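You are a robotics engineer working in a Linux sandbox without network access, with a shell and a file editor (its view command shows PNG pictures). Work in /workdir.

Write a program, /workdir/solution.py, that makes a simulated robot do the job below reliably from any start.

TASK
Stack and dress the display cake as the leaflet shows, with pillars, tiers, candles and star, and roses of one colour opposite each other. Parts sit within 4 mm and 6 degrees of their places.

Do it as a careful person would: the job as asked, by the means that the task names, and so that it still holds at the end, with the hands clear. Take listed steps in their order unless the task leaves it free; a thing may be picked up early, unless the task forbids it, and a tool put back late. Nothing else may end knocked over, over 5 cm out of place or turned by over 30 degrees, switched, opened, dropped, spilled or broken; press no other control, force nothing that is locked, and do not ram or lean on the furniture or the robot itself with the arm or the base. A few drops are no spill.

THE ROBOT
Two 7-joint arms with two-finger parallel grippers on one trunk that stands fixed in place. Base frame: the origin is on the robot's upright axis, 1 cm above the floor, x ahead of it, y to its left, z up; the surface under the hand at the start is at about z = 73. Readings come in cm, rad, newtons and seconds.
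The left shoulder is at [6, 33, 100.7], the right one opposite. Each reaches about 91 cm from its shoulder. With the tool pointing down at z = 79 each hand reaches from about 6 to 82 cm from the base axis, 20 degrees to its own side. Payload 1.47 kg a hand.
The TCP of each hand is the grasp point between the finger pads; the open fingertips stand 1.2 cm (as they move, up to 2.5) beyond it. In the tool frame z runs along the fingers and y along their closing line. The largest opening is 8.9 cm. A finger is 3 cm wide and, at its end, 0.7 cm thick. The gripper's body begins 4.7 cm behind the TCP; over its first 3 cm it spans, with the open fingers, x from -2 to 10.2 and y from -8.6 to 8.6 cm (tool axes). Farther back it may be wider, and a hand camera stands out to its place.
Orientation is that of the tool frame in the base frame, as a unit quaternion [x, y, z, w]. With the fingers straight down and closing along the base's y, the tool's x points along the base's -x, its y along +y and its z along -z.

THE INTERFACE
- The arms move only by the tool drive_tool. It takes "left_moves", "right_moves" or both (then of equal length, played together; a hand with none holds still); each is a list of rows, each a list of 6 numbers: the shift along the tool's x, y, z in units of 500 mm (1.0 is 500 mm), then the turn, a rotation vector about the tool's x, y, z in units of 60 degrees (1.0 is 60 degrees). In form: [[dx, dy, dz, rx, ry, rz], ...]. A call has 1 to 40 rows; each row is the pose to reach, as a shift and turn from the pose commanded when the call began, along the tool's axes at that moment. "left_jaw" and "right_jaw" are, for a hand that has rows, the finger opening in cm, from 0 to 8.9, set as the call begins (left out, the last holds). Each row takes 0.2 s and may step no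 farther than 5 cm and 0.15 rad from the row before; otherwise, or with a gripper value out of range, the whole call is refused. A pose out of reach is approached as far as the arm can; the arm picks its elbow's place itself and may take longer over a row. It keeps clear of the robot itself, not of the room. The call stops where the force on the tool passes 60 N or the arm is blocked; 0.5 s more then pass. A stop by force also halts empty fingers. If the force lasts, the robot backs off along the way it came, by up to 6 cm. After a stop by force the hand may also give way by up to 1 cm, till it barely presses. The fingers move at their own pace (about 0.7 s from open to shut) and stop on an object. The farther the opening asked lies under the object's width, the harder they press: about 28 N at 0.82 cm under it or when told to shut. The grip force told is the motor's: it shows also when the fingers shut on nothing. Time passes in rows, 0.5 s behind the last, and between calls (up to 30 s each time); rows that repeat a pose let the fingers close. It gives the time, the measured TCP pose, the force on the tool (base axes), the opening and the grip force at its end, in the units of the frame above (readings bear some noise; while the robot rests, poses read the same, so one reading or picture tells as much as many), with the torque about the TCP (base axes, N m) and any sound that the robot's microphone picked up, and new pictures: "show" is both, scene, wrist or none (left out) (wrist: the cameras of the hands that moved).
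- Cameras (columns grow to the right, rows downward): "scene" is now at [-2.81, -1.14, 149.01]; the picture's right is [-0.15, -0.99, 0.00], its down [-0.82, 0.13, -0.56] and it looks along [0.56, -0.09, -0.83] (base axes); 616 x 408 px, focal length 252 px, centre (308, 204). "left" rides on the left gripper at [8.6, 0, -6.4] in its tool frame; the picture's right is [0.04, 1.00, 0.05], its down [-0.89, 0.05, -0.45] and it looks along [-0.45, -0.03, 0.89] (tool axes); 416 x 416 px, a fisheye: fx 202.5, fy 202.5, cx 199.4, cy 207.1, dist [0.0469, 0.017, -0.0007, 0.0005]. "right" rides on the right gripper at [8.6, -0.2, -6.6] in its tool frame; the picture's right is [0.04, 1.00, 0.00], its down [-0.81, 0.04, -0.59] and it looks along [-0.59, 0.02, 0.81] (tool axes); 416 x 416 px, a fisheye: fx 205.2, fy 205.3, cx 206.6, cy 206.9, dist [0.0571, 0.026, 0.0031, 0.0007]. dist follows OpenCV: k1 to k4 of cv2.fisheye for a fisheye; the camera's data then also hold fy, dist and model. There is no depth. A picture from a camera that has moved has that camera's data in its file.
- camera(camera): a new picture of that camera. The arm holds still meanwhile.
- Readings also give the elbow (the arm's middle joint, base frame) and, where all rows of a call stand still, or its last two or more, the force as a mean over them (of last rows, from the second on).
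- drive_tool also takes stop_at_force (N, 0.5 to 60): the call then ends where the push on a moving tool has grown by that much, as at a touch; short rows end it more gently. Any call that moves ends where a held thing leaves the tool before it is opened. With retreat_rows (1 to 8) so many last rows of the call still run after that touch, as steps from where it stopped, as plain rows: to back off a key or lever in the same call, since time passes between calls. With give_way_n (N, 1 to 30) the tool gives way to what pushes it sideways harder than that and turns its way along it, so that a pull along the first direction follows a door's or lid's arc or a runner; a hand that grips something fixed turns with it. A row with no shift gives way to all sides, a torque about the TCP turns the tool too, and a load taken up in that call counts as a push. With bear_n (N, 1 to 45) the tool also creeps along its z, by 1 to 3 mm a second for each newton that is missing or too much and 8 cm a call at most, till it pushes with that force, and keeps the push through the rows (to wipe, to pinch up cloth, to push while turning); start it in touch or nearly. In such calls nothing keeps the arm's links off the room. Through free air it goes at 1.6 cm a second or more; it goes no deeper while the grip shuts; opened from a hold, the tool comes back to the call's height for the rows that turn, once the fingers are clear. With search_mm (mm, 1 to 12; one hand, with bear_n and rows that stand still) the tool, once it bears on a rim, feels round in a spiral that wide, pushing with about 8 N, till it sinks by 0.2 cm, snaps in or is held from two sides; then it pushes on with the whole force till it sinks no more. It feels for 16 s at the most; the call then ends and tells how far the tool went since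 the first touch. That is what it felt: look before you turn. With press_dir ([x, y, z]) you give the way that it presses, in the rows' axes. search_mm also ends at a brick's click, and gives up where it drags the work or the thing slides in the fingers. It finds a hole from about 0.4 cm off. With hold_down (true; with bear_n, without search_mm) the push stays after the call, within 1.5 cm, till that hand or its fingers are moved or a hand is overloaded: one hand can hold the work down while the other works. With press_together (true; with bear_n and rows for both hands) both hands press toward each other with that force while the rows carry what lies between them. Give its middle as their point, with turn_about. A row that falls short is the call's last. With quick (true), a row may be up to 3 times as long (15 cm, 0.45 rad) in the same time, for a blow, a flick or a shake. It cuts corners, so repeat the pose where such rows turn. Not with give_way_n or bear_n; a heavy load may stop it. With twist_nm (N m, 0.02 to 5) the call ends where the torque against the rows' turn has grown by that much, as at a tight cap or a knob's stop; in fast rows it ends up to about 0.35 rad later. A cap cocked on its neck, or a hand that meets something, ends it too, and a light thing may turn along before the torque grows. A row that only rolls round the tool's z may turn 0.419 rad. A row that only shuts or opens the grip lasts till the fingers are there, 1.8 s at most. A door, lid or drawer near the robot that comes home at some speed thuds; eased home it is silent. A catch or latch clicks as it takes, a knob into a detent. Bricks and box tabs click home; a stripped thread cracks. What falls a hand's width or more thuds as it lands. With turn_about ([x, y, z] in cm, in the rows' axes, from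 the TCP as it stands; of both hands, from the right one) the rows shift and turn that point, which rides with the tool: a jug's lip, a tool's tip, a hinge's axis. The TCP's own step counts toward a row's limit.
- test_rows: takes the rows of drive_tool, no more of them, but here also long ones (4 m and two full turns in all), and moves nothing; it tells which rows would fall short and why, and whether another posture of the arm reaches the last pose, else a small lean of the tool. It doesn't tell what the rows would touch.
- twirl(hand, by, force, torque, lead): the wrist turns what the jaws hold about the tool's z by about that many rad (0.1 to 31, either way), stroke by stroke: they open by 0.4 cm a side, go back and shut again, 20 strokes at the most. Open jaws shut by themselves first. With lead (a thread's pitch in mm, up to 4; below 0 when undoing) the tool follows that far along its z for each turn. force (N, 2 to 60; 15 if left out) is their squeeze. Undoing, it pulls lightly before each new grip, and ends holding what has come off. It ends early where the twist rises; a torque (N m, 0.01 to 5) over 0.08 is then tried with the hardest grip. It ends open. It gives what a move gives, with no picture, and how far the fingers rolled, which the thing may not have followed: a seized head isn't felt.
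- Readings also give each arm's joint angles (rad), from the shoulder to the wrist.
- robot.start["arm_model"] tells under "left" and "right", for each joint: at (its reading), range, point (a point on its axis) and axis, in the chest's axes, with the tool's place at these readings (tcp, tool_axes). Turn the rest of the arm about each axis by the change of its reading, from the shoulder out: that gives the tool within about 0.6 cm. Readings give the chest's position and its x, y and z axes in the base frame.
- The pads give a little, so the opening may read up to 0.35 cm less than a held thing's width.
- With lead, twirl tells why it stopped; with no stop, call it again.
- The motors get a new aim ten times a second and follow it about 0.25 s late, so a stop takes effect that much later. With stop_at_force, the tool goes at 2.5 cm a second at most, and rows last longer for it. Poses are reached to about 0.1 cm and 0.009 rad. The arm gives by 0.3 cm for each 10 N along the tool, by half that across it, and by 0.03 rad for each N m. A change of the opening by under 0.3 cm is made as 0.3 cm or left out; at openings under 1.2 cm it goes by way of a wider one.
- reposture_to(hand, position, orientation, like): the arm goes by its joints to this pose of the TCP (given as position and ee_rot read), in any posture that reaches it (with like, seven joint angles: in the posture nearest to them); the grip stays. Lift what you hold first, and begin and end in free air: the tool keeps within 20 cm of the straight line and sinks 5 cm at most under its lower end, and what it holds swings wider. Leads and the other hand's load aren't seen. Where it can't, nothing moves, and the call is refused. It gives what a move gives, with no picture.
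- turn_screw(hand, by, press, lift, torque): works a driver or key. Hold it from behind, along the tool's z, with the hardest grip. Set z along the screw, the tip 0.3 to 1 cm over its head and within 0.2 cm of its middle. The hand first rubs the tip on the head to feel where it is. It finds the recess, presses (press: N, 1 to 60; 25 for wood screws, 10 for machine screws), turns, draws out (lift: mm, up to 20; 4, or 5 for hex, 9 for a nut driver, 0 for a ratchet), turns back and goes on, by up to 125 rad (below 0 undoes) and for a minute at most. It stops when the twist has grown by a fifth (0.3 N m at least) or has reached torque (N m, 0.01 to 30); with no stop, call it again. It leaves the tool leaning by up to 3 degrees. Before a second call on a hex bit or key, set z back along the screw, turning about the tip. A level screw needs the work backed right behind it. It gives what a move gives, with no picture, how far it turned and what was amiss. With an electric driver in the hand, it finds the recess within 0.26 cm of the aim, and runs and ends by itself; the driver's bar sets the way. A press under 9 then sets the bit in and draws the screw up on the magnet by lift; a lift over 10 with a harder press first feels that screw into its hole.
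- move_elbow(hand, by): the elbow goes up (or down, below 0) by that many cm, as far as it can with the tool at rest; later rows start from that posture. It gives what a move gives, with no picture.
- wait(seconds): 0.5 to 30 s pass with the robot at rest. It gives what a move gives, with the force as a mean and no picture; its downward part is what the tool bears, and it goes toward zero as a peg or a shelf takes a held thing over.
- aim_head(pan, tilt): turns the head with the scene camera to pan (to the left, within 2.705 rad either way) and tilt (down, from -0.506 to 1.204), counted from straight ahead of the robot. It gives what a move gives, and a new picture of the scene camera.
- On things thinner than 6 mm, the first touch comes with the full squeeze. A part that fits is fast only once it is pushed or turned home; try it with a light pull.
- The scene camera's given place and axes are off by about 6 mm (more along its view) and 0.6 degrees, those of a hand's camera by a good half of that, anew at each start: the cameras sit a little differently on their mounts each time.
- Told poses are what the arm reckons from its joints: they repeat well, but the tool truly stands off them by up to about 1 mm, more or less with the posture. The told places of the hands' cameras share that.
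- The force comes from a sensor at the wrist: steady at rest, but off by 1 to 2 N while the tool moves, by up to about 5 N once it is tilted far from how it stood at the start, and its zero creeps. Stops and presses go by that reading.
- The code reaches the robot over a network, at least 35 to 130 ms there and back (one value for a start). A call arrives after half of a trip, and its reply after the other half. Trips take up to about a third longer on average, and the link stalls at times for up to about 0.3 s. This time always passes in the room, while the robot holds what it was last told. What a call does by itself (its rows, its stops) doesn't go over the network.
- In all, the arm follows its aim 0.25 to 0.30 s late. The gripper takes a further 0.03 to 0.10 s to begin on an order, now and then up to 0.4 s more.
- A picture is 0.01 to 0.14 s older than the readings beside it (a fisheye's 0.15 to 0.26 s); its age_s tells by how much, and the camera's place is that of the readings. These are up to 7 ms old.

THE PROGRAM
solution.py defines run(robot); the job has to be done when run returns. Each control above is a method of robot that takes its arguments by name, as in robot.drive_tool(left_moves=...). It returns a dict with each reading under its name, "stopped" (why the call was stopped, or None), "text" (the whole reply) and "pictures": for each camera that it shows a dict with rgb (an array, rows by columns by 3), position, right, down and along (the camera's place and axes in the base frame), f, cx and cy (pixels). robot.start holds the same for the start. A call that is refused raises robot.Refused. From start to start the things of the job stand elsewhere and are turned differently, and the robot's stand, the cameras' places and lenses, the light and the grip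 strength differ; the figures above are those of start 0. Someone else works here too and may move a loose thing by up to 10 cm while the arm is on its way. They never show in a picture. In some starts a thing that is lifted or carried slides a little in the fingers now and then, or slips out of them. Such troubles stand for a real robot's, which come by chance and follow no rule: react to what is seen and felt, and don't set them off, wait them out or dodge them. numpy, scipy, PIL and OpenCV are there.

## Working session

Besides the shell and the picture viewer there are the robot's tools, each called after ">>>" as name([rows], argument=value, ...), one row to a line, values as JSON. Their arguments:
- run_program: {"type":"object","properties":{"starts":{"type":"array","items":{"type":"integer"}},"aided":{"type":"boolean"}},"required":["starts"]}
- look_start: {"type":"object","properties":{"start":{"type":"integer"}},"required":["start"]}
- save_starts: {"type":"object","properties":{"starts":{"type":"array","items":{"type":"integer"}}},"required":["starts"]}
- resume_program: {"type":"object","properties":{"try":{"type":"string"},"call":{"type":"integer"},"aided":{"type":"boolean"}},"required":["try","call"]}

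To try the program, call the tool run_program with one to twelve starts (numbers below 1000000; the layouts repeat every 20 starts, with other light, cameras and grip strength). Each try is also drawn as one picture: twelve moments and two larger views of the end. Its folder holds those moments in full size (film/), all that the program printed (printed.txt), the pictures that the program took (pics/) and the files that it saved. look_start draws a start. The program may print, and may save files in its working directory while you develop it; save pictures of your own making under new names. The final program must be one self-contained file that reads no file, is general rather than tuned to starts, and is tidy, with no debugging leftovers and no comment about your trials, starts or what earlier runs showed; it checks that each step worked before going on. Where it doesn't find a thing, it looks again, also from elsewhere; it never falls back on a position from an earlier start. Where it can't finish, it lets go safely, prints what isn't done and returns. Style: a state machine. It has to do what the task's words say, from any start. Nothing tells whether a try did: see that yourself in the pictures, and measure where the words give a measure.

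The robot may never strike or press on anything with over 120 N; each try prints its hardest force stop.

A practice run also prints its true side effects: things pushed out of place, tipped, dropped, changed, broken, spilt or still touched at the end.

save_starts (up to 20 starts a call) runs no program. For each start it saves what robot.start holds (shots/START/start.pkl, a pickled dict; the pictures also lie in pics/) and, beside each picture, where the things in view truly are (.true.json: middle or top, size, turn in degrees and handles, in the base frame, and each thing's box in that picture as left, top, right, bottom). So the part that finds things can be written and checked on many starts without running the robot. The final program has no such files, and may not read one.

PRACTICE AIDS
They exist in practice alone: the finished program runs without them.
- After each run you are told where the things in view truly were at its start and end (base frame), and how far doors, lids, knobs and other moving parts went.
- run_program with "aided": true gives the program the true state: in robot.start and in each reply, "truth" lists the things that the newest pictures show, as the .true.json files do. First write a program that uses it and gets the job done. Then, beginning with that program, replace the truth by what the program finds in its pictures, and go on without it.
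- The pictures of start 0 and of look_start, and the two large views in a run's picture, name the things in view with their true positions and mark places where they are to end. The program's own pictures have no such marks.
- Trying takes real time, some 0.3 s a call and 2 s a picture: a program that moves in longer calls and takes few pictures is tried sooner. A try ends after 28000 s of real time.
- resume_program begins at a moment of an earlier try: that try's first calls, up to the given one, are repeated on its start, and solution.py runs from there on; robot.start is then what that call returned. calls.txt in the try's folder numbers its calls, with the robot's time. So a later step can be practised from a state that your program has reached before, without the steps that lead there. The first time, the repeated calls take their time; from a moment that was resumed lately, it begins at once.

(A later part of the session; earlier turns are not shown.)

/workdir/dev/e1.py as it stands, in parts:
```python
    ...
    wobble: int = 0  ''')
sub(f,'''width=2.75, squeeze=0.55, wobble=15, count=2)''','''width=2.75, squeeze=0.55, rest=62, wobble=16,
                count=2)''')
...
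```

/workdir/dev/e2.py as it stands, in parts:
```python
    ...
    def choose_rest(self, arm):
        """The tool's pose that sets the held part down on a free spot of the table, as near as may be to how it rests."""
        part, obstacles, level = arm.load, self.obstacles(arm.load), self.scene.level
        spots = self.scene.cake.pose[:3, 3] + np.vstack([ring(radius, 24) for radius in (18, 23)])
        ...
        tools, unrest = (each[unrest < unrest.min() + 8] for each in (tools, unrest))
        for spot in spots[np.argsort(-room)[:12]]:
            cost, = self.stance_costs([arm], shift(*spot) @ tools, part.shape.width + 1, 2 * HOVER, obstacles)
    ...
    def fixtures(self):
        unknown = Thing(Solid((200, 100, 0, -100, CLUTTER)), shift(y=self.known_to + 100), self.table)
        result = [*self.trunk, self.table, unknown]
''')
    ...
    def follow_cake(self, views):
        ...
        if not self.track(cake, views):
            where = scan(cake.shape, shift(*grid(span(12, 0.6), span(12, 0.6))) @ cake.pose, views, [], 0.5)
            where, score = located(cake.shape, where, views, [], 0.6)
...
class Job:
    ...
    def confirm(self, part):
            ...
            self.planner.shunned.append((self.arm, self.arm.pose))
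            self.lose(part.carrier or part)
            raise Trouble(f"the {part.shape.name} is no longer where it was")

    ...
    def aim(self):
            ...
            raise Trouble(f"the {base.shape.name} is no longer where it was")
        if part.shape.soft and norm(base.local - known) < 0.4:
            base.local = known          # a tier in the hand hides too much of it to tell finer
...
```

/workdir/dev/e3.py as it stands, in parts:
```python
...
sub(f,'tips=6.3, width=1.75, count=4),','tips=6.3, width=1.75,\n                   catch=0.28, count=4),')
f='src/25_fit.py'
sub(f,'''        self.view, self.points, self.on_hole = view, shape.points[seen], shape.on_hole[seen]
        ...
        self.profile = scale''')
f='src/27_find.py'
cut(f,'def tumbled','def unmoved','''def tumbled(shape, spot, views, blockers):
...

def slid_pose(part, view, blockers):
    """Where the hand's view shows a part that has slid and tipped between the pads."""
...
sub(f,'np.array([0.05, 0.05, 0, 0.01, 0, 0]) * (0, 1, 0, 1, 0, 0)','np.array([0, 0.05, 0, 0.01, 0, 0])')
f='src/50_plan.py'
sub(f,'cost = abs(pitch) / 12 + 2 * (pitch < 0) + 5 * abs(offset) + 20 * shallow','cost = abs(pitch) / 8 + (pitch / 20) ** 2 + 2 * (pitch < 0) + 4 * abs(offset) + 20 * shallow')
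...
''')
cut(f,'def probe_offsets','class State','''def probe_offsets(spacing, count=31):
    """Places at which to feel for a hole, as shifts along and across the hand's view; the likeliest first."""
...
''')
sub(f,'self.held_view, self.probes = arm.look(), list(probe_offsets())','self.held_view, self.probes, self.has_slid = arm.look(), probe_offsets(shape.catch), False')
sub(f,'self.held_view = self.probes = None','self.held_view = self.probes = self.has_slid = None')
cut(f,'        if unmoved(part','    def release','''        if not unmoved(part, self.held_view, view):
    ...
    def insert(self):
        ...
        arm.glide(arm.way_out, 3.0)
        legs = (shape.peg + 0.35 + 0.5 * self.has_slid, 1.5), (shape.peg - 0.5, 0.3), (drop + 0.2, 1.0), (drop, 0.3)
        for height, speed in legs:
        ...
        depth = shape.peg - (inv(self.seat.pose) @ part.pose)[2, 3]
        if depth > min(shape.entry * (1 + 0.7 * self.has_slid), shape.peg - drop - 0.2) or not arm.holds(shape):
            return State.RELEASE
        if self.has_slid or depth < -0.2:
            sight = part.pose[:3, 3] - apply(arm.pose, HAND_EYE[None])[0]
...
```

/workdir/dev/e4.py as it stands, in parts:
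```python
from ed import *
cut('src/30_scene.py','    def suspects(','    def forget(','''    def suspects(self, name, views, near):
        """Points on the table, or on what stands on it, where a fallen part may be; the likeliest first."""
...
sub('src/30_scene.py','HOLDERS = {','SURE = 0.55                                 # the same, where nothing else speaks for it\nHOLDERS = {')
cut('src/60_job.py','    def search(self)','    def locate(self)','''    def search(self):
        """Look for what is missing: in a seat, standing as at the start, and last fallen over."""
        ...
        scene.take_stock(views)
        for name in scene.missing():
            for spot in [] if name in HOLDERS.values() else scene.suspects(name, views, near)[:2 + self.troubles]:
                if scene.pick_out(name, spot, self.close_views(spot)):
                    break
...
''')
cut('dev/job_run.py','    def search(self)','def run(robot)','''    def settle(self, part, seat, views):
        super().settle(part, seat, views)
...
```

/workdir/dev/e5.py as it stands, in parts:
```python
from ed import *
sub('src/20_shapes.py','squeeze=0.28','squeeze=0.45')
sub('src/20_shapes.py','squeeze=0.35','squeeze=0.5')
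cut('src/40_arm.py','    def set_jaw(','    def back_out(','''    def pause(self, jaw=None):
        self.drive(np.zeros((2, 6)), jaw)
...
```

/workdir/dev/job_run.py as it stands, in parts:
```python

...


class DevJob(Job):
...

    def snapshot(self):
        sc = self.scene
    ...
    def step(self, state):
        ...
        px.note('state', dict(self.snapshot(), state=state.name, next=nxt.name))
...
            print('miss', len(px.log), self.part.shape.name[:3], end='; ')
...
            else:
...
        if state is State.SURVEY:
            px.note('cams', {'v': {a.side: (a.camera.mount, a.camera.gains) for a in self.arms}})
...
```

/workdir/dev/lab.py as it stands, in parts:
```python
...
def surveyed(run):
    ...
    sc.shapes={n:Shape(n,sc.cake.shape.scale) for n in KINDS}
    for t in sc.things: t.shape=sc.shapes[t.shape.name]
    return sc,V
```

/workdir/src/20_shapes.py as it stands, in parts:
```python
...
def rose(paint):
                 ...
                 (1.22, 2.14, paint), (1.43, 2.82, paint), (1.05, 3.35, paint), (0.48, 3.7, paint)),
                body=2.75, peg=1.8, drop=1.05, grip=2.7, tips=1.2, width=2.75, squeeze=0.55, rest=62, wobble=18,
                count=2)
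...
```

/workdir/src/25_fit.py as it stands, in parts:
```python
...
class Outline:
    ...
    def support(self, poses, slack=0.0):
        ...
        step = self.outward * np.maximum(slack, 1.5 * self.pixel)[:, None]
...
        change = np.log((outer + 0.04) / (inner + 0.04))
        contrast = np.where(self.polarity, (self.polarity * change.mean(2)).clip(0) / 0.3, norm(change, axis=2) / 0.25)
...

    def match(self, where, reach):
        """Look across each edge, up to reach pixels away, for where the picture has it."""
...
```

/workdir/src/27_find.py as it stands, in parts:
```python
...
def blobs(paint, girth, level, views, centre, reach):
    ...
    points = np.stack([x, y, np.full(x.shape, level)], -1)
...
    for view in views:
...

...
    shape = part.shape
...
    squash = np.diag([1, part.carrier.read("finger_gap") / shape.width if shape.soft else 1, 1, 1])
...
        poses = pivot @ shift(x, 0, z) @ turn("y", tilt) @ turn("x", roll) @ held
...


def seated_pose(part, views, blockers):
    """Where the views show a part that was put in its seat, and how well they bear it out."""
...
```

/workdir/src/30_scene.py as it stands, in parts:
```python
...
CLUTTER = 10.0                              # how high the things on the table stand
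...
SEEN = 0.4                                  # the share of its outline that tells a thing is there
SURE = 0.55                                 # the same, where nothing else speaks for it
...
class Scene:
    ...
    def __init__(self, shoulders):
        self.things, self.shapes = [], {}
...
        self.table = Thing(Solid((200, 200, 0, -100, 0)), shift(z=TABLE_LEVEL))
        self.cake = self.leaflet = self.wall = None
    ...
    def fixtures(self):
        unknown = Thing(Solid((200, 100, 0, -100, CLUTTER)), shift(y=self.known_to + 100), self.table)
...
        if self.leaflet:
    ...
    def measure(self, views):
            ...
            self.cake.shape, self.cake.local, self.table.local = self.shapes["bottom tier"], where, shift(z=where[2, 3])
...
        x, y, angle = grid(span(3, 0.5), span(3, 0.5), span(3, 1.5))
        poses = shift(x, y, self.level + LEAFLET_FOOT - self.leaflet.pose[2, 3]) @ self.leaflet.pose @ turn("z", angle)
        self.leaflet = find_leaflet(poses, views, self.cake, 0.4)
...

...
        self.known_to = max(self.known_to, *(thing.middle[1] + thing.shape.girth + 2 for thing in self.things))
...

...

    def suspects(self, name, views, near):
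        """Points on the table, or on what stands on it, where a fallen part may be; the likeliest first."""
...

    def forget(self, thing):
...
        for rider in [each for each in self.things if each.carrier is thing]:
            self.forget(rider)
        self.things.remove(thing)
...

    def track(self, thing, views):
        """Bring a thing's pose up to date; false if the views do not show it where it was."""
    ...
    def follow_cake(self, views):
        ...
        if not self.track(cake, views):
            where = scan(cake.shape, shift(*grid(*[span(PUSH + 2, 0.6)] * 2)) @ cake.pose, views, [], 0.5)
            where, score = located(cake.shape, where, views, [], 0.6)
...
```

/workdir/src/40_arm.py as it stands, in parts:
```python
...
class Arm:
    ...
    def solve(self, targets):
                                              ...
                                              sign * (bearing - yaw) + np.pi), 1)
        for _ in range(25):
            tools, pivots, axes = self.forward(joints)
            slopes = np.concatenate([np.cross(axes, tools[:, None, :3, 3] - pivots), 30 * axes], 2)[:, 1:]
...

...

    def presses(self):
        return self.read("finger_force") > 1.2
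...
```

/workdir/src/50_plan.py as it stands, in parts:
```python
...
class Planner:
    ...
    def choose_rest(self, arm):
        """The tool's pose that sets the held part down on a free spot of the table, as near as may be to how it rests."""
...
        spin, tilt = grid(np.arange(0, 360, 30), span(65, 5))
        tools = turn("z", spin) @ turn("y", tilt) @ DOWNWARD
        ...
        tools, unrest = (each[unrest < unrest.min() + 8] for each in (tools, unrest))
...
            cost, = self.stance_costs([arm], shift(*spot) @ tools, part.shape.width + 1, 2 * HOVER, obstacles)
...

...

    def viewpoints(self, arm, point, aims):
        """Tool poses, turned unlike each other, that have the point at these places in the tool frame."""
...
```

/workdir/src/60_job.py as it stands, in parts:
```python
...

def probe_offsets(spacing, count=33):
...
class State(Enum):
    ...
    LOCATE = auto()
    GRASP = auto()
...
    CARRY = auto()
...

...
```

View /workdir/pics/m.png

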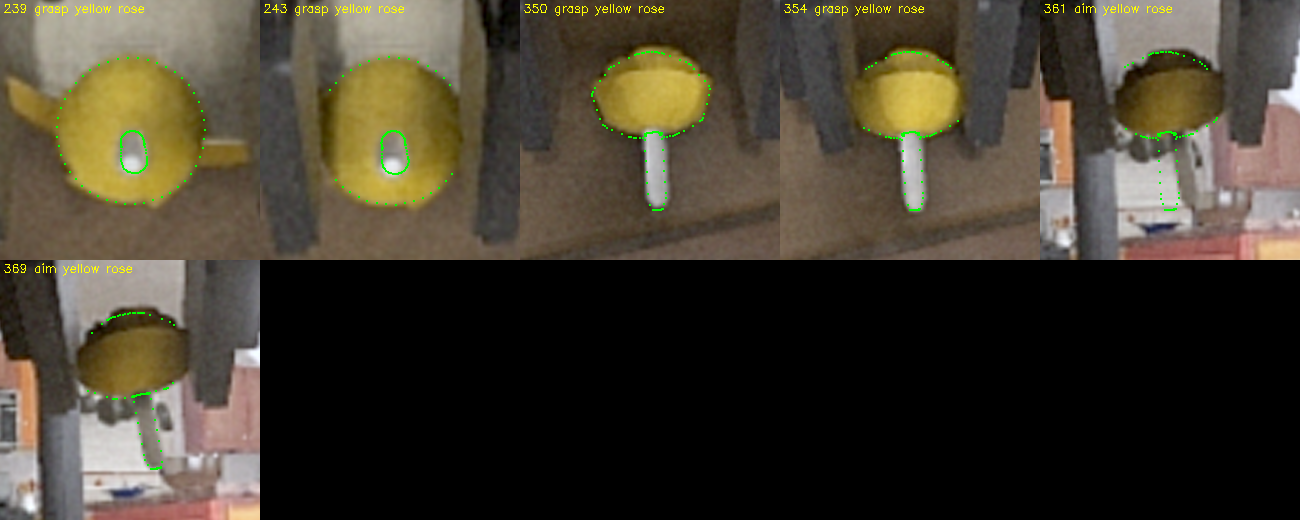

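```bash
cd /workdir/dev && cat > e6.py <<'E'
from ed import *
# colour support
cut('src/25_fit.py','        inner, outer = (self.view.sample','    def match(','''        deep, inner, outer = (self.view.sample(self.view.project(apply(poses, self.points + way * step)))
                              for way in (-2.3, -1, 1))
        change = np.log((outer + 0.04) / (inner + 0.04))
        contrast = np.where(self.polarity, (self.polarity * change.mean(2)).clip(0) / 0.3, norm(change, axis=2) / 0.25)
        painted = np.maximum(likeness(inner, self.paints), likeness(deep, self.paints) * (not slack))
        return (painted * (1 - np.exp(-contrast ** 2))) @ self.weights

''')
# find
sub('src/27_find.py','total, count = 0.0, 0.5','total, count = np.zeros(x.shape), 0.5')
cut('src/27_find.py','def slid_pose(','def seated_pose(','''def shown_pose(part, views):
    """The pose in the hand of a part that may have slid and tipped between the pads; the views are in the tool frame."""
    shape = part.shape
    pivot = shift(*(part.local @ shift(z=shape.grip))[:3, 3] * (1, 0, 1))
    squash = np.diag([1, part.carrier.read("finger_gap") / shape.width if shape.soft else 1, 1, 1])
    held = squash @ pose(rotation=part.local[:3, :3]) @ shift(z=-shape.grip)
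    (x, z), options = grid(span(1.2, 0.3), span(1.5, 0.3)), []
    for tilt, roll in itertools.product(span(45, 3), span(shape.wobble, 6)):
        poses = pivot @ shift(x, 0, z) @ turn("y", tilt) @ turn("x", roll) @ held
        seen = outlines(shape, poses[len(poses) // 2], views, [])
        merits = sum((outline.support(poses, 0.2) - 0.25 * outline.weights.sum() for outline in seen), 0 * x)
        options.append((merits.max(), poses[merits.argmax()]))
    rivals = [where for _, where in sorted(options, key=lambda option: -option[0])[:3]]
    freedom = (0.3, 0.1, 0.3, 0.01 + np.radians(shape.wobble) / 2, 0.1, 0)
    where, score = best_fit(shape, pivot @ held, rivals, views, [], freedom, pivot)
    return where @ inv(held) @ inv(squash) @ held, score


''')
sub('src/20_shapes.py','wobble=16','wobble=18')
# scene
sub('src/30_scene.py','''        self.things, self.shapes = [], {}
''','''        self.things, self.shapes = [], {}
        self.haunts = []                # where lost things may stand
        self.area = None                # an outline within which there is table for sure
''')
sub('src/30_scene.py','result = [*self.trunk, self.table, unknown]','result = [*self.trunk, *self.haunts, self.table, unknown]')
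sub('src/30_scene.py','''        x, y, angle = grid(span(3, 0.5), span(3, 0.5), span(3, 1.5))
''','''        if any(absent(self.cake, [view], []) for view in views if view.eye[2] > self.cake.middle[2]):
            raise Trouble("the bottom tier has been moved")
        x, y, angle = grid(span(3, 0.5), span(3, 0.5), span(3, 1.5))
''')
sub('src/30_scene.py','''        if not self.missing():
            self.known_to = max(self.known_to, *(thing.middle[1] + thing.shape.girth + 2 for thing in self.things))
''','''
    def close_list(self):
        """With all things found, the table between them is known to be free."""
        self.haunts = []
        self.known_to = max(self.known_to, *(thing.middle[1] + thing.shape.girth + 2 for thing in self.things))
        if self.area is None:
            corners = [thing.pose[:2, 3] for thing in self.things + [self.leaflet]]
            self.area = cv2.convexHull(np.float32(corners))

    def free_spots(self):
        """Points on the table, well away from its edges; those with the most room first."""
        x, y = grid(*(centre + span(WORK_REACH, 3) for centre in WORK_CENTRE))
        spots = np.array([(*spot, self.level) for spot in zip(x * 1.0, y * 1.0)
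                          if cv2.pointPolygonTest(self.area, spot, True) > 2])
        standing = [thing for thing in self.things + self.fixtures if not thing.carrier and thing is not self.table]
        return spots[np.argsort(-np.min([thing.distance(spots + UP) for thing in standing], 0))]
''')
cut('src/30_scene.py','    def forget(','    def track(','''    def forget(self, thing):
        """Strike a thing and its riders off the list, but keep clear of where they may be."""
        for rider in [each for each in self.things if each.carrier is thing]:
            self.forget(rider)
        self.things.remove(thing)
        if not isinstance(thing.carrier, Arm):
            reach = thing.shape.radius + (PUSH if thing.carrier is None else 0)
            top = apply(thing.pose, thing.shape.points)[:, 2].max()
            self.haunts.append(Thing(Solid((0, 0, reach, self.level, top)), shift(*thing.middle[:2])))

''')
sub('src/30_scene.py','SEEN = 0.4 ','PUSH = 10.0                                 # how far someone else may move a thing\nSEEN = 0.4 ')
sub('src/30_scene.py','span(12, 0.6), span(12, 0.6)','*[span(PUSH + 2, 0.6)] * 2')
# arm
sub('src/40_arm.py','    def presses(','''    def tuck_in(self):
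        """Turn the elbow to its usual place, with the hand staying where it is."""
        joints = np.r_[self.solve(self.pose[None])[0][0, :6], self.read("joint angles")[6]]
        self.swing(self.forward(joints[None])[0][0], joints)

    def presses(''')
# plan
cut('src/50_plan.py','        part, obstacles, level = arm.load','        spin, tilt = grid(','''        part, obstacles = arm.load, self.obstacles(arm.load)
''')
sub('src/50_plan.py','for spot in spots[np.argsort(-room)[:12]]:','for spot in self.scene.free_spots()[:30]:')
sub('src/50_plan.py','    def viewpoints(','''    def choose_showing(self, arm):
        """A pose from which the other hand looks level at the held part, and poses that turn the part before it."""
        other, obstacles, side = self.other(arm), self.obstacles(arm.load), np.sign(arm.pivots[0, 1])
        x, y, z, bearing = grid((30, 37, 44), side * np.array([6, 13, 20]), (28, 35, 42), (45, 60, 75))
        spots = shift(x, y, self.scene.level + z) @ turn("z", side * bearing)
        watches = spots @ turn("y", 90) @ turn("z", 180) @ shift(-HAND_EYE[0] - 3, 0, -7)
        tools = spots[:, None] @ turn("z", np.arange(0, 360, 60)) @ DOWNWARD
        joints, cost = other.solve(watches)
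        cost += crowding(*other.balls(joints, WIDE_OPEN), obstacles, 2.0)
        joints, strain = arm.solve(tools.reshape(-1, 4, 4))
        cost += np.minimum(strain + crowding(*arm.arm_balls(joints), obstacles), 20).reshape(len(spots), -1).mean(1)
        best = np.argmin(cost)
        if cost[best] > 15:
            raise NoWay(f"no room to show the {arm.load.shape.name} to the other hand")
        return watches[best], tools[best, np.argsort(joints[:, 6].reshape(len(spots), -1)[best])]

    def viewpoints(''')
# job
J='src/60_job.py'
sub(J,'    GRASP = auto()\n','    GRASP = auto()\n    EXAMINE = auto()\n')
sub(J,' = self.probes = self.has_slid = None',' = self.probes = None')
sub(J,'            self.lose(part.carrier or part)\n','            self.lose(part.carrier if part.carrier and part.carrier.shape.name in HOLDERS.values() else part)\n')
sub(J,'''        for arm in self.arms:
            self.planner.park(arm)
        self.link.call("aim_head"''','''        for arm in self.arms:
            arm.camera = Camera(arm.side, np.eye(4), np.ones(3))
            arm.tuck_in()
            self.planner.park(arm)
        self.link.call("aim_head"''')
sub(J,'''            return State.SEARCH
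''','''            return State.SEARCH
        self.scene.close_list()
''')
sub(J,'''        for name in scene.missing():
            for spot in [] if name in HOLDERS.values() else scene.suspects(name, views, near)[:2 + self.troubles]:
''','''        for name in [] if set(scene.missing()) & set(HOLDERS.values()) else scene.missing():
            for spot in scene.suspects(name, views, near)[:4]:
''')
sub(J,'''            raise Trouble(f"not found''','''            self.troubles += 3
            raise Trouble(f"not found''')
cut(J,'        self.held_view, self.probes, self.has_slid =','    def carry(','''        self.held_view, self.probes = arm.look(), probe_offsets(shape.catch)
        arm.back_out()
        if not self.seat:
            return State.SET_DOWN
        return State.EXAMINE if lean(part.pose) > UPRIGHT else State.CARRY

    def examine(self):
        """Turn the part before the other hand's camera, to see how it sits in the fingers."""
        arm, other, part = self.arm, self.planner.other(self.arm), self.part
        watch, tools = self.planner.choose_showing(arm)
        self.planner.park(other)
        self.planner.travel(arm, tools[0])
        self.planner.travel(other, watch)
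        views = []
        for tool in tools:
            with suppress(NoWay):
                self.planner.travel(arm, tool)
                views.append(arm.cover(other.look()))
                views[-1].told = inv(arm.pose) @ views[-1].told
        self.planner.park(other)
        local, score = shown_pose(part, views)
        if score < SEEN or not arm.holds(part.shape):
            raise Trouble(f"the {part.shape.name} is not to be seen in the fingers")
        if norm((local - part.local)[:3, 3]) > 0.25:
            self.probes = probe_offsets(part.shape.catch, len(self.probes))
        part.local = local
        return State.CARRY

''')
sub(J,'''        self.planner.travel(self.arm, self.hover())
''','''        self.planner.park(self.planner.other(self.arm), self.hover()[:3, 3])
        self.planner.travel(self.arm, self.hover())
''')
cut(J,'        if part.shape.soft and norm(base.local - known)','    def insert(','''        if (part.shape.soft or unit(view.eye - base.middle)[2] < 0.5) and norm(base.local - known) < 0.6:
            base.local = known          # a view past a tier, or a grazing one, cannot tell finer
        before, self.held_view = self.held_view, view
        if not unmoved(part, before, view):
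            self.troubles += 1
            return State.EXAMINE
        if not part.shape.soft:
            part.put(trimmed_pose(part, view, self.scene.others(part)), arm)
        return State.INSERT

''')
sub(J,'shape.peg + 0.35 + 0.5 * self.has_slid','shape.peg + 0.35')
sub(J,'shape.entry * (1 + 0.7 * self.has_slid)','shape.entry')
cut(J,'        if self.has_slid or depth < -0.2:','    def release(','''        arm.back_out()
        if not self.probes:
            raise Trouble(f"the {shape.name} does not go in")
        return State.EXAMINE if depth < -0.3 or len(self.probes) % 10 == 0 else State.AIM

''')
sub(J,'count=31','count=33')
# dev
cut('dev/job_run.py',"        if (state.name, nxt.name) == ('INSERT', 'AIM')","        if state is State.SURVEY",'''        if state.name == 'INSERT' and nxt.name in ('AIM', 'EXAMINE'):
            print('miss', len(px.log), self.part.shape.name[:3], end='; ')
        if (state.name, nxt.name) == ('AIM', 'EXAMINE'):
            print('alarm', len(px.log), self.part.shape.name[:3], end='; ')
        if state.name == 'EXAMINE':
            px.note('shown', dict(before=before, after=self.part.local))
            if ALWAYS and self.forced:
                self.part.local, self.forced, nxt = before, False, State.CARRY
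            else:
                print('exam', len(px.log), np.round((self.part.local - before)[:3, 3], 2), end='; ')
        if ALWAYS and (state.name, nxt.name) == ('GRASP', 'CARRY'):
            nxt, self.forced = State.EXAMINE, True
        if len(px.log) > LIMIT and nxt is not State.DONE:
            nxt = State.FINISH
''')
sub('dev/job_run.py','class DevJob(Job):\n','ALWAYS, LIMIT = True, 1500\n\n\nclass DevJob(Job):\n    forced = False\n\n')
E
python e6.py && cd .. && ./build.sh harness job_run && cat dev/fake.py dev/t18.py dev/t13.py
```

```text
1976 solution.py
import numpy as np, pickle
from scipy.spatial.transform import Rotation as Rot
import kin, cam
class Fake:
    class Refused(Exception): pass
    def __init__(s,st,truth):
        s.start=dict(st); s.start['truth']=truth; s.state=dict(st); s.state.pop('pictures'); s.ch={h:kin.Chain(st,h) for h in('left','right')}; s.n=0; s.width={}; s.miny=0; s.verbose=False
    def setq(s,h,q):
        tp,tR,P,A=s.ch[h].fk(q); s.state[h+'_joint angles']=list(np.ravel(q)); s.state[h+'_position']=list(tp[0]); s.state[h+'_ee_rot']=list(Rot.from_matrix(tR[0]).as_quat()); s.state[h+'_elbow']=P[0,3]
        if h=='right': s.miny=min(s.miny,P[0,3,1])
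    def reply(s): s.n+=1; return {**s.state,'stopped':None,'text':''}
    def reposture_to(s,hand,position,orientation,like):
        for q in np.linspace(s.state[hand+'_joint angles'],like,12): s.setq(hand,q)
        if s.verbose: print('  swing',hand,np.round(position,1),np.round(like,2))
        return s.reply()
    def drive_tool(s,**kw):
        for h in('left','right'):
            if h+'_moves' in kw:
                q=np.array([s.state[h+'_joint angles']]); tp,tR,_,_=s.ch[h].fk(q)
                for r in kw[h+'_moves']:
                    r=np.array(r); p=tp+tR[0]@r[:3]*50; R=tR@Rot.from_rotvec(r[3:]*np.pi/3).as_matrix()
                    for _ in range(2): q=q+s.ch[h].step(q,p,R)
                s.setq(h,q)
                if h+'_jaw' in kw:
                    w=s.width.get(h,0); j=kw[h+'_jaw']; s.state[h+'_finger_gap']=max(j,w); s.state[h+'_finger_force']=20 if j<w else 0.1
        return s.reply()
    def camera(s,camera): return {'stopped':None,'pictures':{camera:s.start['pictures'][camera]}}
    def aim_head(s,**k): return {**s.reply(),'pictures':{'scene':s.start['pictures']['scene']}}
    def wait(s,**k): return s.reply()
from lab import *
import cam
from fake import Fake
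for k in range(int(sys.argv[1]),20,2):
    sc,V=surveyed(SURV[k]); job=Job(Fake(cam.start(k),None)); sc.trunk=job.scene.trunk; job.scene=job.planner.scene=sc; pl=job.planner
    for a in job.arms: pl.park(a)
    job.seats=lay_out(sc.cake,sc.shapes,('red rose','yellow rose'),90*round((90-heading(sc.cake.pose))/90)); out=f'{k}: '; t0=time.time()
    while any(s.part is None for s in job.seats):
        try:
            job.choose(); a,p=job.arm,job.part; c=pl.choose_grip(p,job.seat)[0]; pl.park(pl.other(a),(p.pose@job.grip@shift(z=-STAND_OFF))[:3,3]); a.set_jaw(opening_for(p.shape))
            out+=f'{p.shape.name[0]}{a.side[0].upper()}{180-lean(job.grip):.0f}/{c:.0f} '
            pl.travel(a,p.pose@job.grip@shift(z=-STAND_OFF)); a.glide(p.pose@job.grip); a.set_jaw(p.shape.width); a.load=p; p.put(p.pose,a); a.glide(shift(z=p.shape.peg+1.5)@a.pose)
            job.carry(); a.glide(job.tool_over_seat(p.shape.drop)); job.release()
        except Trouble as e: out+=str(e); break
    print(out,round(time.time()-t0),flush=True)
from lab import *
import pickle
ims=[]; out={}
_st,_sl=Scene.standing,Scene.slotted; SC={}
def wrap(f):
    def g(self,shape,views):
        r=list(f(self,shape,views)); SC[shape.name]=sorted([x[0] for x in r])[::-1]+[0]*5; return r
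    return g
Scene.standing,Scene.slotted=wrap(_st),wrap(_sl)
for run in SURV[int(sys.argv[1])::2]:
  try:
    L,V,cams=get(run); T=truths(V); t0=time.time()
    sc=Scene([(6,33,100.7),(6,-33,100.7)]); sc.outline_room([v for v in V if v.tag=='over'])
    W=[v for v in V if v.tag in('cal','side')]; sc.measure(W); t1=time.time()
    sc.take_stock(W); col=read_leaflet(sc.leaflet,W,sc.things)
    err=[min([norm((tpose(t)-x.pose)[:3,3]) for x in sc.of_kind(NAMES[t['name']])] or [99]) for t in T]
    ye=[wrapped(t['yaw']-heading(x.pose),x.shape.period) for t in T for x in sc.of_kind(NAMES[t['name']]) if x.shape.period]
    print(run,col[0][0],'wall',sc.wall[1,3].round(1),heading(sc.wall).round(),'W',sc.leaflet.shape.extent[1].round(),sc.missing(),'err',np.round(max(err),2),np.round(ye),' '.join(f'{n[:1]+n.split()[-1][:1]}{v[KINDS[n].count-1]:.2f}/{(v+[0])[KINDS[n].count]:.2f}'.replace('0.','.') for n,v in SC.items()),round(t1-t0),round(time.time()-t1))
    out[run]=(sc,cams)
  except Trouble as e: print(run,e)
pickle.dump(out,open(f'scenes{sys.argv[1]}.pkl','wb'))
```

```bash
cd /workdir/dev && python - <<'E'
from ed import *
sub('dev/lab.py',"    for t in sc.things: t.shape=sc.shapes[t.shape.name]\n","    for t in sc.things: t.shape=sc.shapes[t.shape.name]\n    sc.haunts,sc.area=[],None; sc.close_list()\n")
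E
cat > t36.py <<'E'
"showing offline, with the cake fully built; cake check in surveys"
from lab import *
import cam, lab
from fake import Fake
lab.shown_pose=lambda p,v:(p.local,1)
for k in range(int(sys.argv[1]),20,2):
    sc,V=surveyed(SURV[k]); fk=Fake(cam.start(k),None); job=Job(fk); sc.trunk=job.scene.trunk; job.scene=job.planner.scene=sc; pl=job.planner
    W=[v for v in V if v.tag in('cal','side')]; c=sc.cake
    out=f'{k}: '+str(min(agreement(c.shape,c.pose@shift(*grid(span(0.2, 0.2), span(0.2, 0.2))),[v],[]).max().round(2) for v in W if Outline(c.shape,c.pose,v,[]).weights.sum()>100)); t0=time.time()
    for a in job.arms: a.tuck_in(); pl.park(a)
    job.seats=lay_out(sc.cake,sc.shapes,('red rose','yellow rose'),0); used=[]
    for s in job.seats[:-1]:
        s.part=[t for t in sc.of_kind(s.shape.name) if t not in used][0]; used.append(s.part); s.part.put(s.pose,s.under.part)
    for a in job.arms:
        p=sc.of_kind('star')[0]; job.arm,job.part=a,p; a.load=p; p.carrier=a; p.local=inv(grip_on(p.shape,0,0,1.3)); fk.width[a.side]=.6; a.set_jaw(0); n=fk.n; job.probes=[]
        try: w,T=pl.choose_showing(a); job.examine(); out+=f' | {T[0][:3,3].round()} {heading(w@turn("y",-90)):.0f} {pl.other(a).solve(w[None])[0][0].round(1)} n{fk.n-n}'
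        except Trouble as e: out+=str(e)
        a.load=None; pl.park(a)
    print(out,round(time.time()-t0),flush=True)
E
./both.sh t36.py
```

```text
0: 0.84 | [ 37.  20. 115.] 75 [-0.2 -0.3  1.1  2.5  2.6  1.  -2.6] n14 | [ 37. -13. 115.] -75 [ 0.6 -0.3  0.1  2.7  2.4  1.  -2.6] n14 1
2: 0.81 | [ 44.  20. 116.] 75 [-0.2  0.   1.   2.3  2.4  0.9 -2.6] n14 | [ 44. -20. 116.] -75 [ 0.6  0.   0.1  2.3  2.4  0.9 -2.6] n14 1
4: 0.83 | [ 37.  20. 115.] 75 [-0.2 -0.3  1.1  2.5  2.6  1.  -2.6] n14 | [ 37. -13. 115.] -75 [ 0.6 -0.3  0.1  2.7  2.4  1.  -2.6] n14 1
6: 0.82 | [ 44.  20. 117.] 75 [-0.2 -0.   1.   2.3  2.4  0.9 -2.6] n14 | [ 44. -20. 117.] -75 [ 0.6 -0.   0.1  2.3  2.4  0.9 -2.6] n14 1
8: 0.85 | [ 44.  20. 116.] 75 [-0.2  0.   1.   2.3  2.4  0.9 -2.6] n14 | [ 44. -20. 116.] -75 [ 0.6  0.   0.1  2.4  2.4  0.9 -2.6] n14 1
10: 0.7 | [ 37.  20. 116.] 75 [-0.2 -0.3  1.1  2.5  2.6  1.  -2.5] n14 | [ 37. -13. 116.] -75 [ 0.6 -0.3  0.1  2.7  2.4  1.  -2.6] n14 1
12: 0.82 | [ 44.  20. 117.] 75 [-0.2 -0.   1.   2.3  2.4  0.9 -2.6] n14 | [ 37. -13. 117.] -75 [ 0.6 -0.3  0.1  2.7  2.4  1.  -2.6] n14 1
14: 0.8 | [ 37.  20. 115.] 75 [-0.2 -0.3  1.1  2.5  2.6  1.  -2.6] n14 | [ 37. -13. 115.] -75 [ 0.6 -0.3  0.1  2.7  2.4  1.  -2.6] n14 1
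16: 0.79 | [ 37.  20. 117.] 75 [-0.2 -0.4  1.1  2.5  2.6  1.  -2.5] n14 | [ 37. -13. 117.] -75 [ 0.6 -0.3  0.1  2.7  2.4  1.  -2.6] n14 1
18: 0.86 | [ 37.  20. 115.] 75 [-0.2 -0.3  1.1  2.5  2.6  1.  -2.5] n14 | [ 44. -20. 115.] -75 [ 0.6  0.   0.1  2.4  2.4  1.  -2.7] n14 1
1: 0.86 | [ 44.  20. 117.] 75 [-0.2 -0.   1.   2.3  2.4  0.9 -2.6] n14 | [ 44. -20. 117.] -75 [ 0.6 -0.   0.1  2.3  2.4  0.9 -2.6] n14 1
3: 0.77 | [ 37.  20. 115.] 75 [-0.2 -0.3  1.1  2.5  2.6  1.  -2.6] n14 | [ 37. -13. 115.] -75 [ 0.6 -0.3  0.1  2.7  2.4  1.  -2.6] n14 1
5: 0.65 | [ 44.  20. 116.] 75 [-0.2  0.   1.   2.3  2.4  0.9 -2.6] n14 | [ 44. -20. 116.] -75 [ 0.6  0.   0.1  2.3  2.4  0.9 -2.6] n14 1
7: 0.83 | [ 37.  20. 116.] 75 [-0.2 -0.3  1.1  2.5  2.6  1.  -2.5] n14 | [ 37. -13. 116.] -75 [ 0.6 -0.3  0.1  2.7  2.4  1.  -2.6] n14 1
9: 0.84 | [ 44.  20. 116.] 75 [-0.2  0.   1.   2.3  2.4  0.9 -2.6] n14 | [ 44. -20. 116.] -75 [ 0.6  0.   0.1  2.3  2.4  0.9 -2.6] n14 1
11: 0.85 | [ 37.  20. 116.] 75 [-0.2 -0.3  1.1  2.5  2.6  1.  -2.5] n14 | [ 37. -13. 116.] -75 [ 0.6 -0.3  0.1  2.7  2.4  1.  -2.6] n14 1
13: 0.82 | [ 44.  20. 117.] 75 [-0.2 -0.   1.   2.3  2.4  0.9 -2.6] n14 | [ 44. -20. 117.] -75 [ 0.6 -0.   0.1  2.3  2.4  0.9 -2.6] n14 1
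15: 0.71no clear way for the right hand | [ 37. -13. 117.] -75 [ 0.6 -0.3  0.1  2.7  2.4  1.  -2.6] n14 1
17: 0.77 | [ 37.  20. 115.] 75 [-0.2 -0.3  1.1  2.5  2.6  1.  -2.6] n14 | [ 37. -13. 115.] -75 [ 0.6 -0.3  0.1  2.7  2.4  1.  -2.6] n14 1
19: 0.68 | [ 37.  20. 116.] 75 [-0.2 -0.3  1.1  2.5  2.6  1.  -2.5] n14 | [ 44. -20. 116.] -75 [ 0.6  0.   0.1  2.4  2.4  0.9 -2.7] n14 1
```

```bash
cd /workdir/dev && python - <<'E'
from ed import *
sub('src/40_arm.py','''        for _ in range(25):
            tools, pivots''','''        for round_ in range(28):
            if round_ == 16:        # bend the wrist the other way rather than roll it over
                rolled = np.cos(joints[:, 4]) < -0.3
                joints[rolled, 4:] = joints[rolled, 4:] * (1, -1, 1) + (np.pi, 0, np.pi)
            tools, pivots''')
E
./both.sh t36.py | cut -c1-170 | sed -n '1,3p;16,20p'; grep -c 'no ' o0.txt o1.txt; cd ..; ./build.sh harness job_run
```

```text
0: 0.84 | [ 44.  13. 115.] 60 [-0.2  0.5  1.   2.6 -0.3 -1.2 -0.3] n18 | [ 44. -20. 115.] -75 [ 0.6  0.5 -0.   2.3 -0.7 -1.3  0.3] n14 1
2: 0.81 | [ 44.  13. 116.] 60 [-0.2  0.4  1.   2.6 -0.3 -1.2 -0.2] n18 | [ 44. -20. 116.] -75 [ 0.6  0.4 -0.   2.3 -0.8 -1.3  0.3] n14 1
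4: 0.83 | [ 44.  13. 115.] 60 [-0.2  0.5  1.   2.6 -0.3 -1.2 -0.3] n18 | [ 44. -20. 115.] -75 [ 0.6  0.5 -0.   2.3 -0.7 -1.3  0.3] n14 1
11: 0.85 | [ 37.  13. 116.] 60 [-0.2  0.4  1.2  2.8 -0.1 -1.3 -0.4] n18 | [ 37. -20. 116.] -75 [ 0.8  0.3 -0.   2.5 -0.6 -1.3  0.2] n16 1
13: 0.82 | [ 37.  13. 117.] 60 [-0.2  0.3  1.2  2.8 -0.1 -1.3 -0.2] n18 | [ 44. -20. 117.] -75 [ 0.6  0.4 -0.   2.3 -0.8 -1.2  0.3] n14 1
15: 0.71 | [ 30.  20. 117.] 75 [-0.2  0.6  1.3  2.7 -0.3 -1.2 -0.4] n18 | [ 37. -20. 117.] -75 [ 0.8  0.3 -0.   2.5 -0.6 -1.3  0.2] n14 1
17: 0.77 | [ 44.  13. 115.] 60 [-0.2  0.5  1.   2.6 -0.3 -1.2 -0.3] n14 | [ 44. -20. 115.] -75 [ 0.6  0.5 -0.   2.3 -0.7 -1.3  0.3] n14 1
19: 0.68 | [ 44.  13. 116.] 60 [-0.2  0.5  1.   2.6 -0.3 -1.2 -0.3] n18 | [ 44. -20. 116.] -75 [ 0.6  0.5 -0.   2.3 -0.8 -1.3  0.3] n14 1
o0.txt:0
o1.txt:0
1979 solution.py
```

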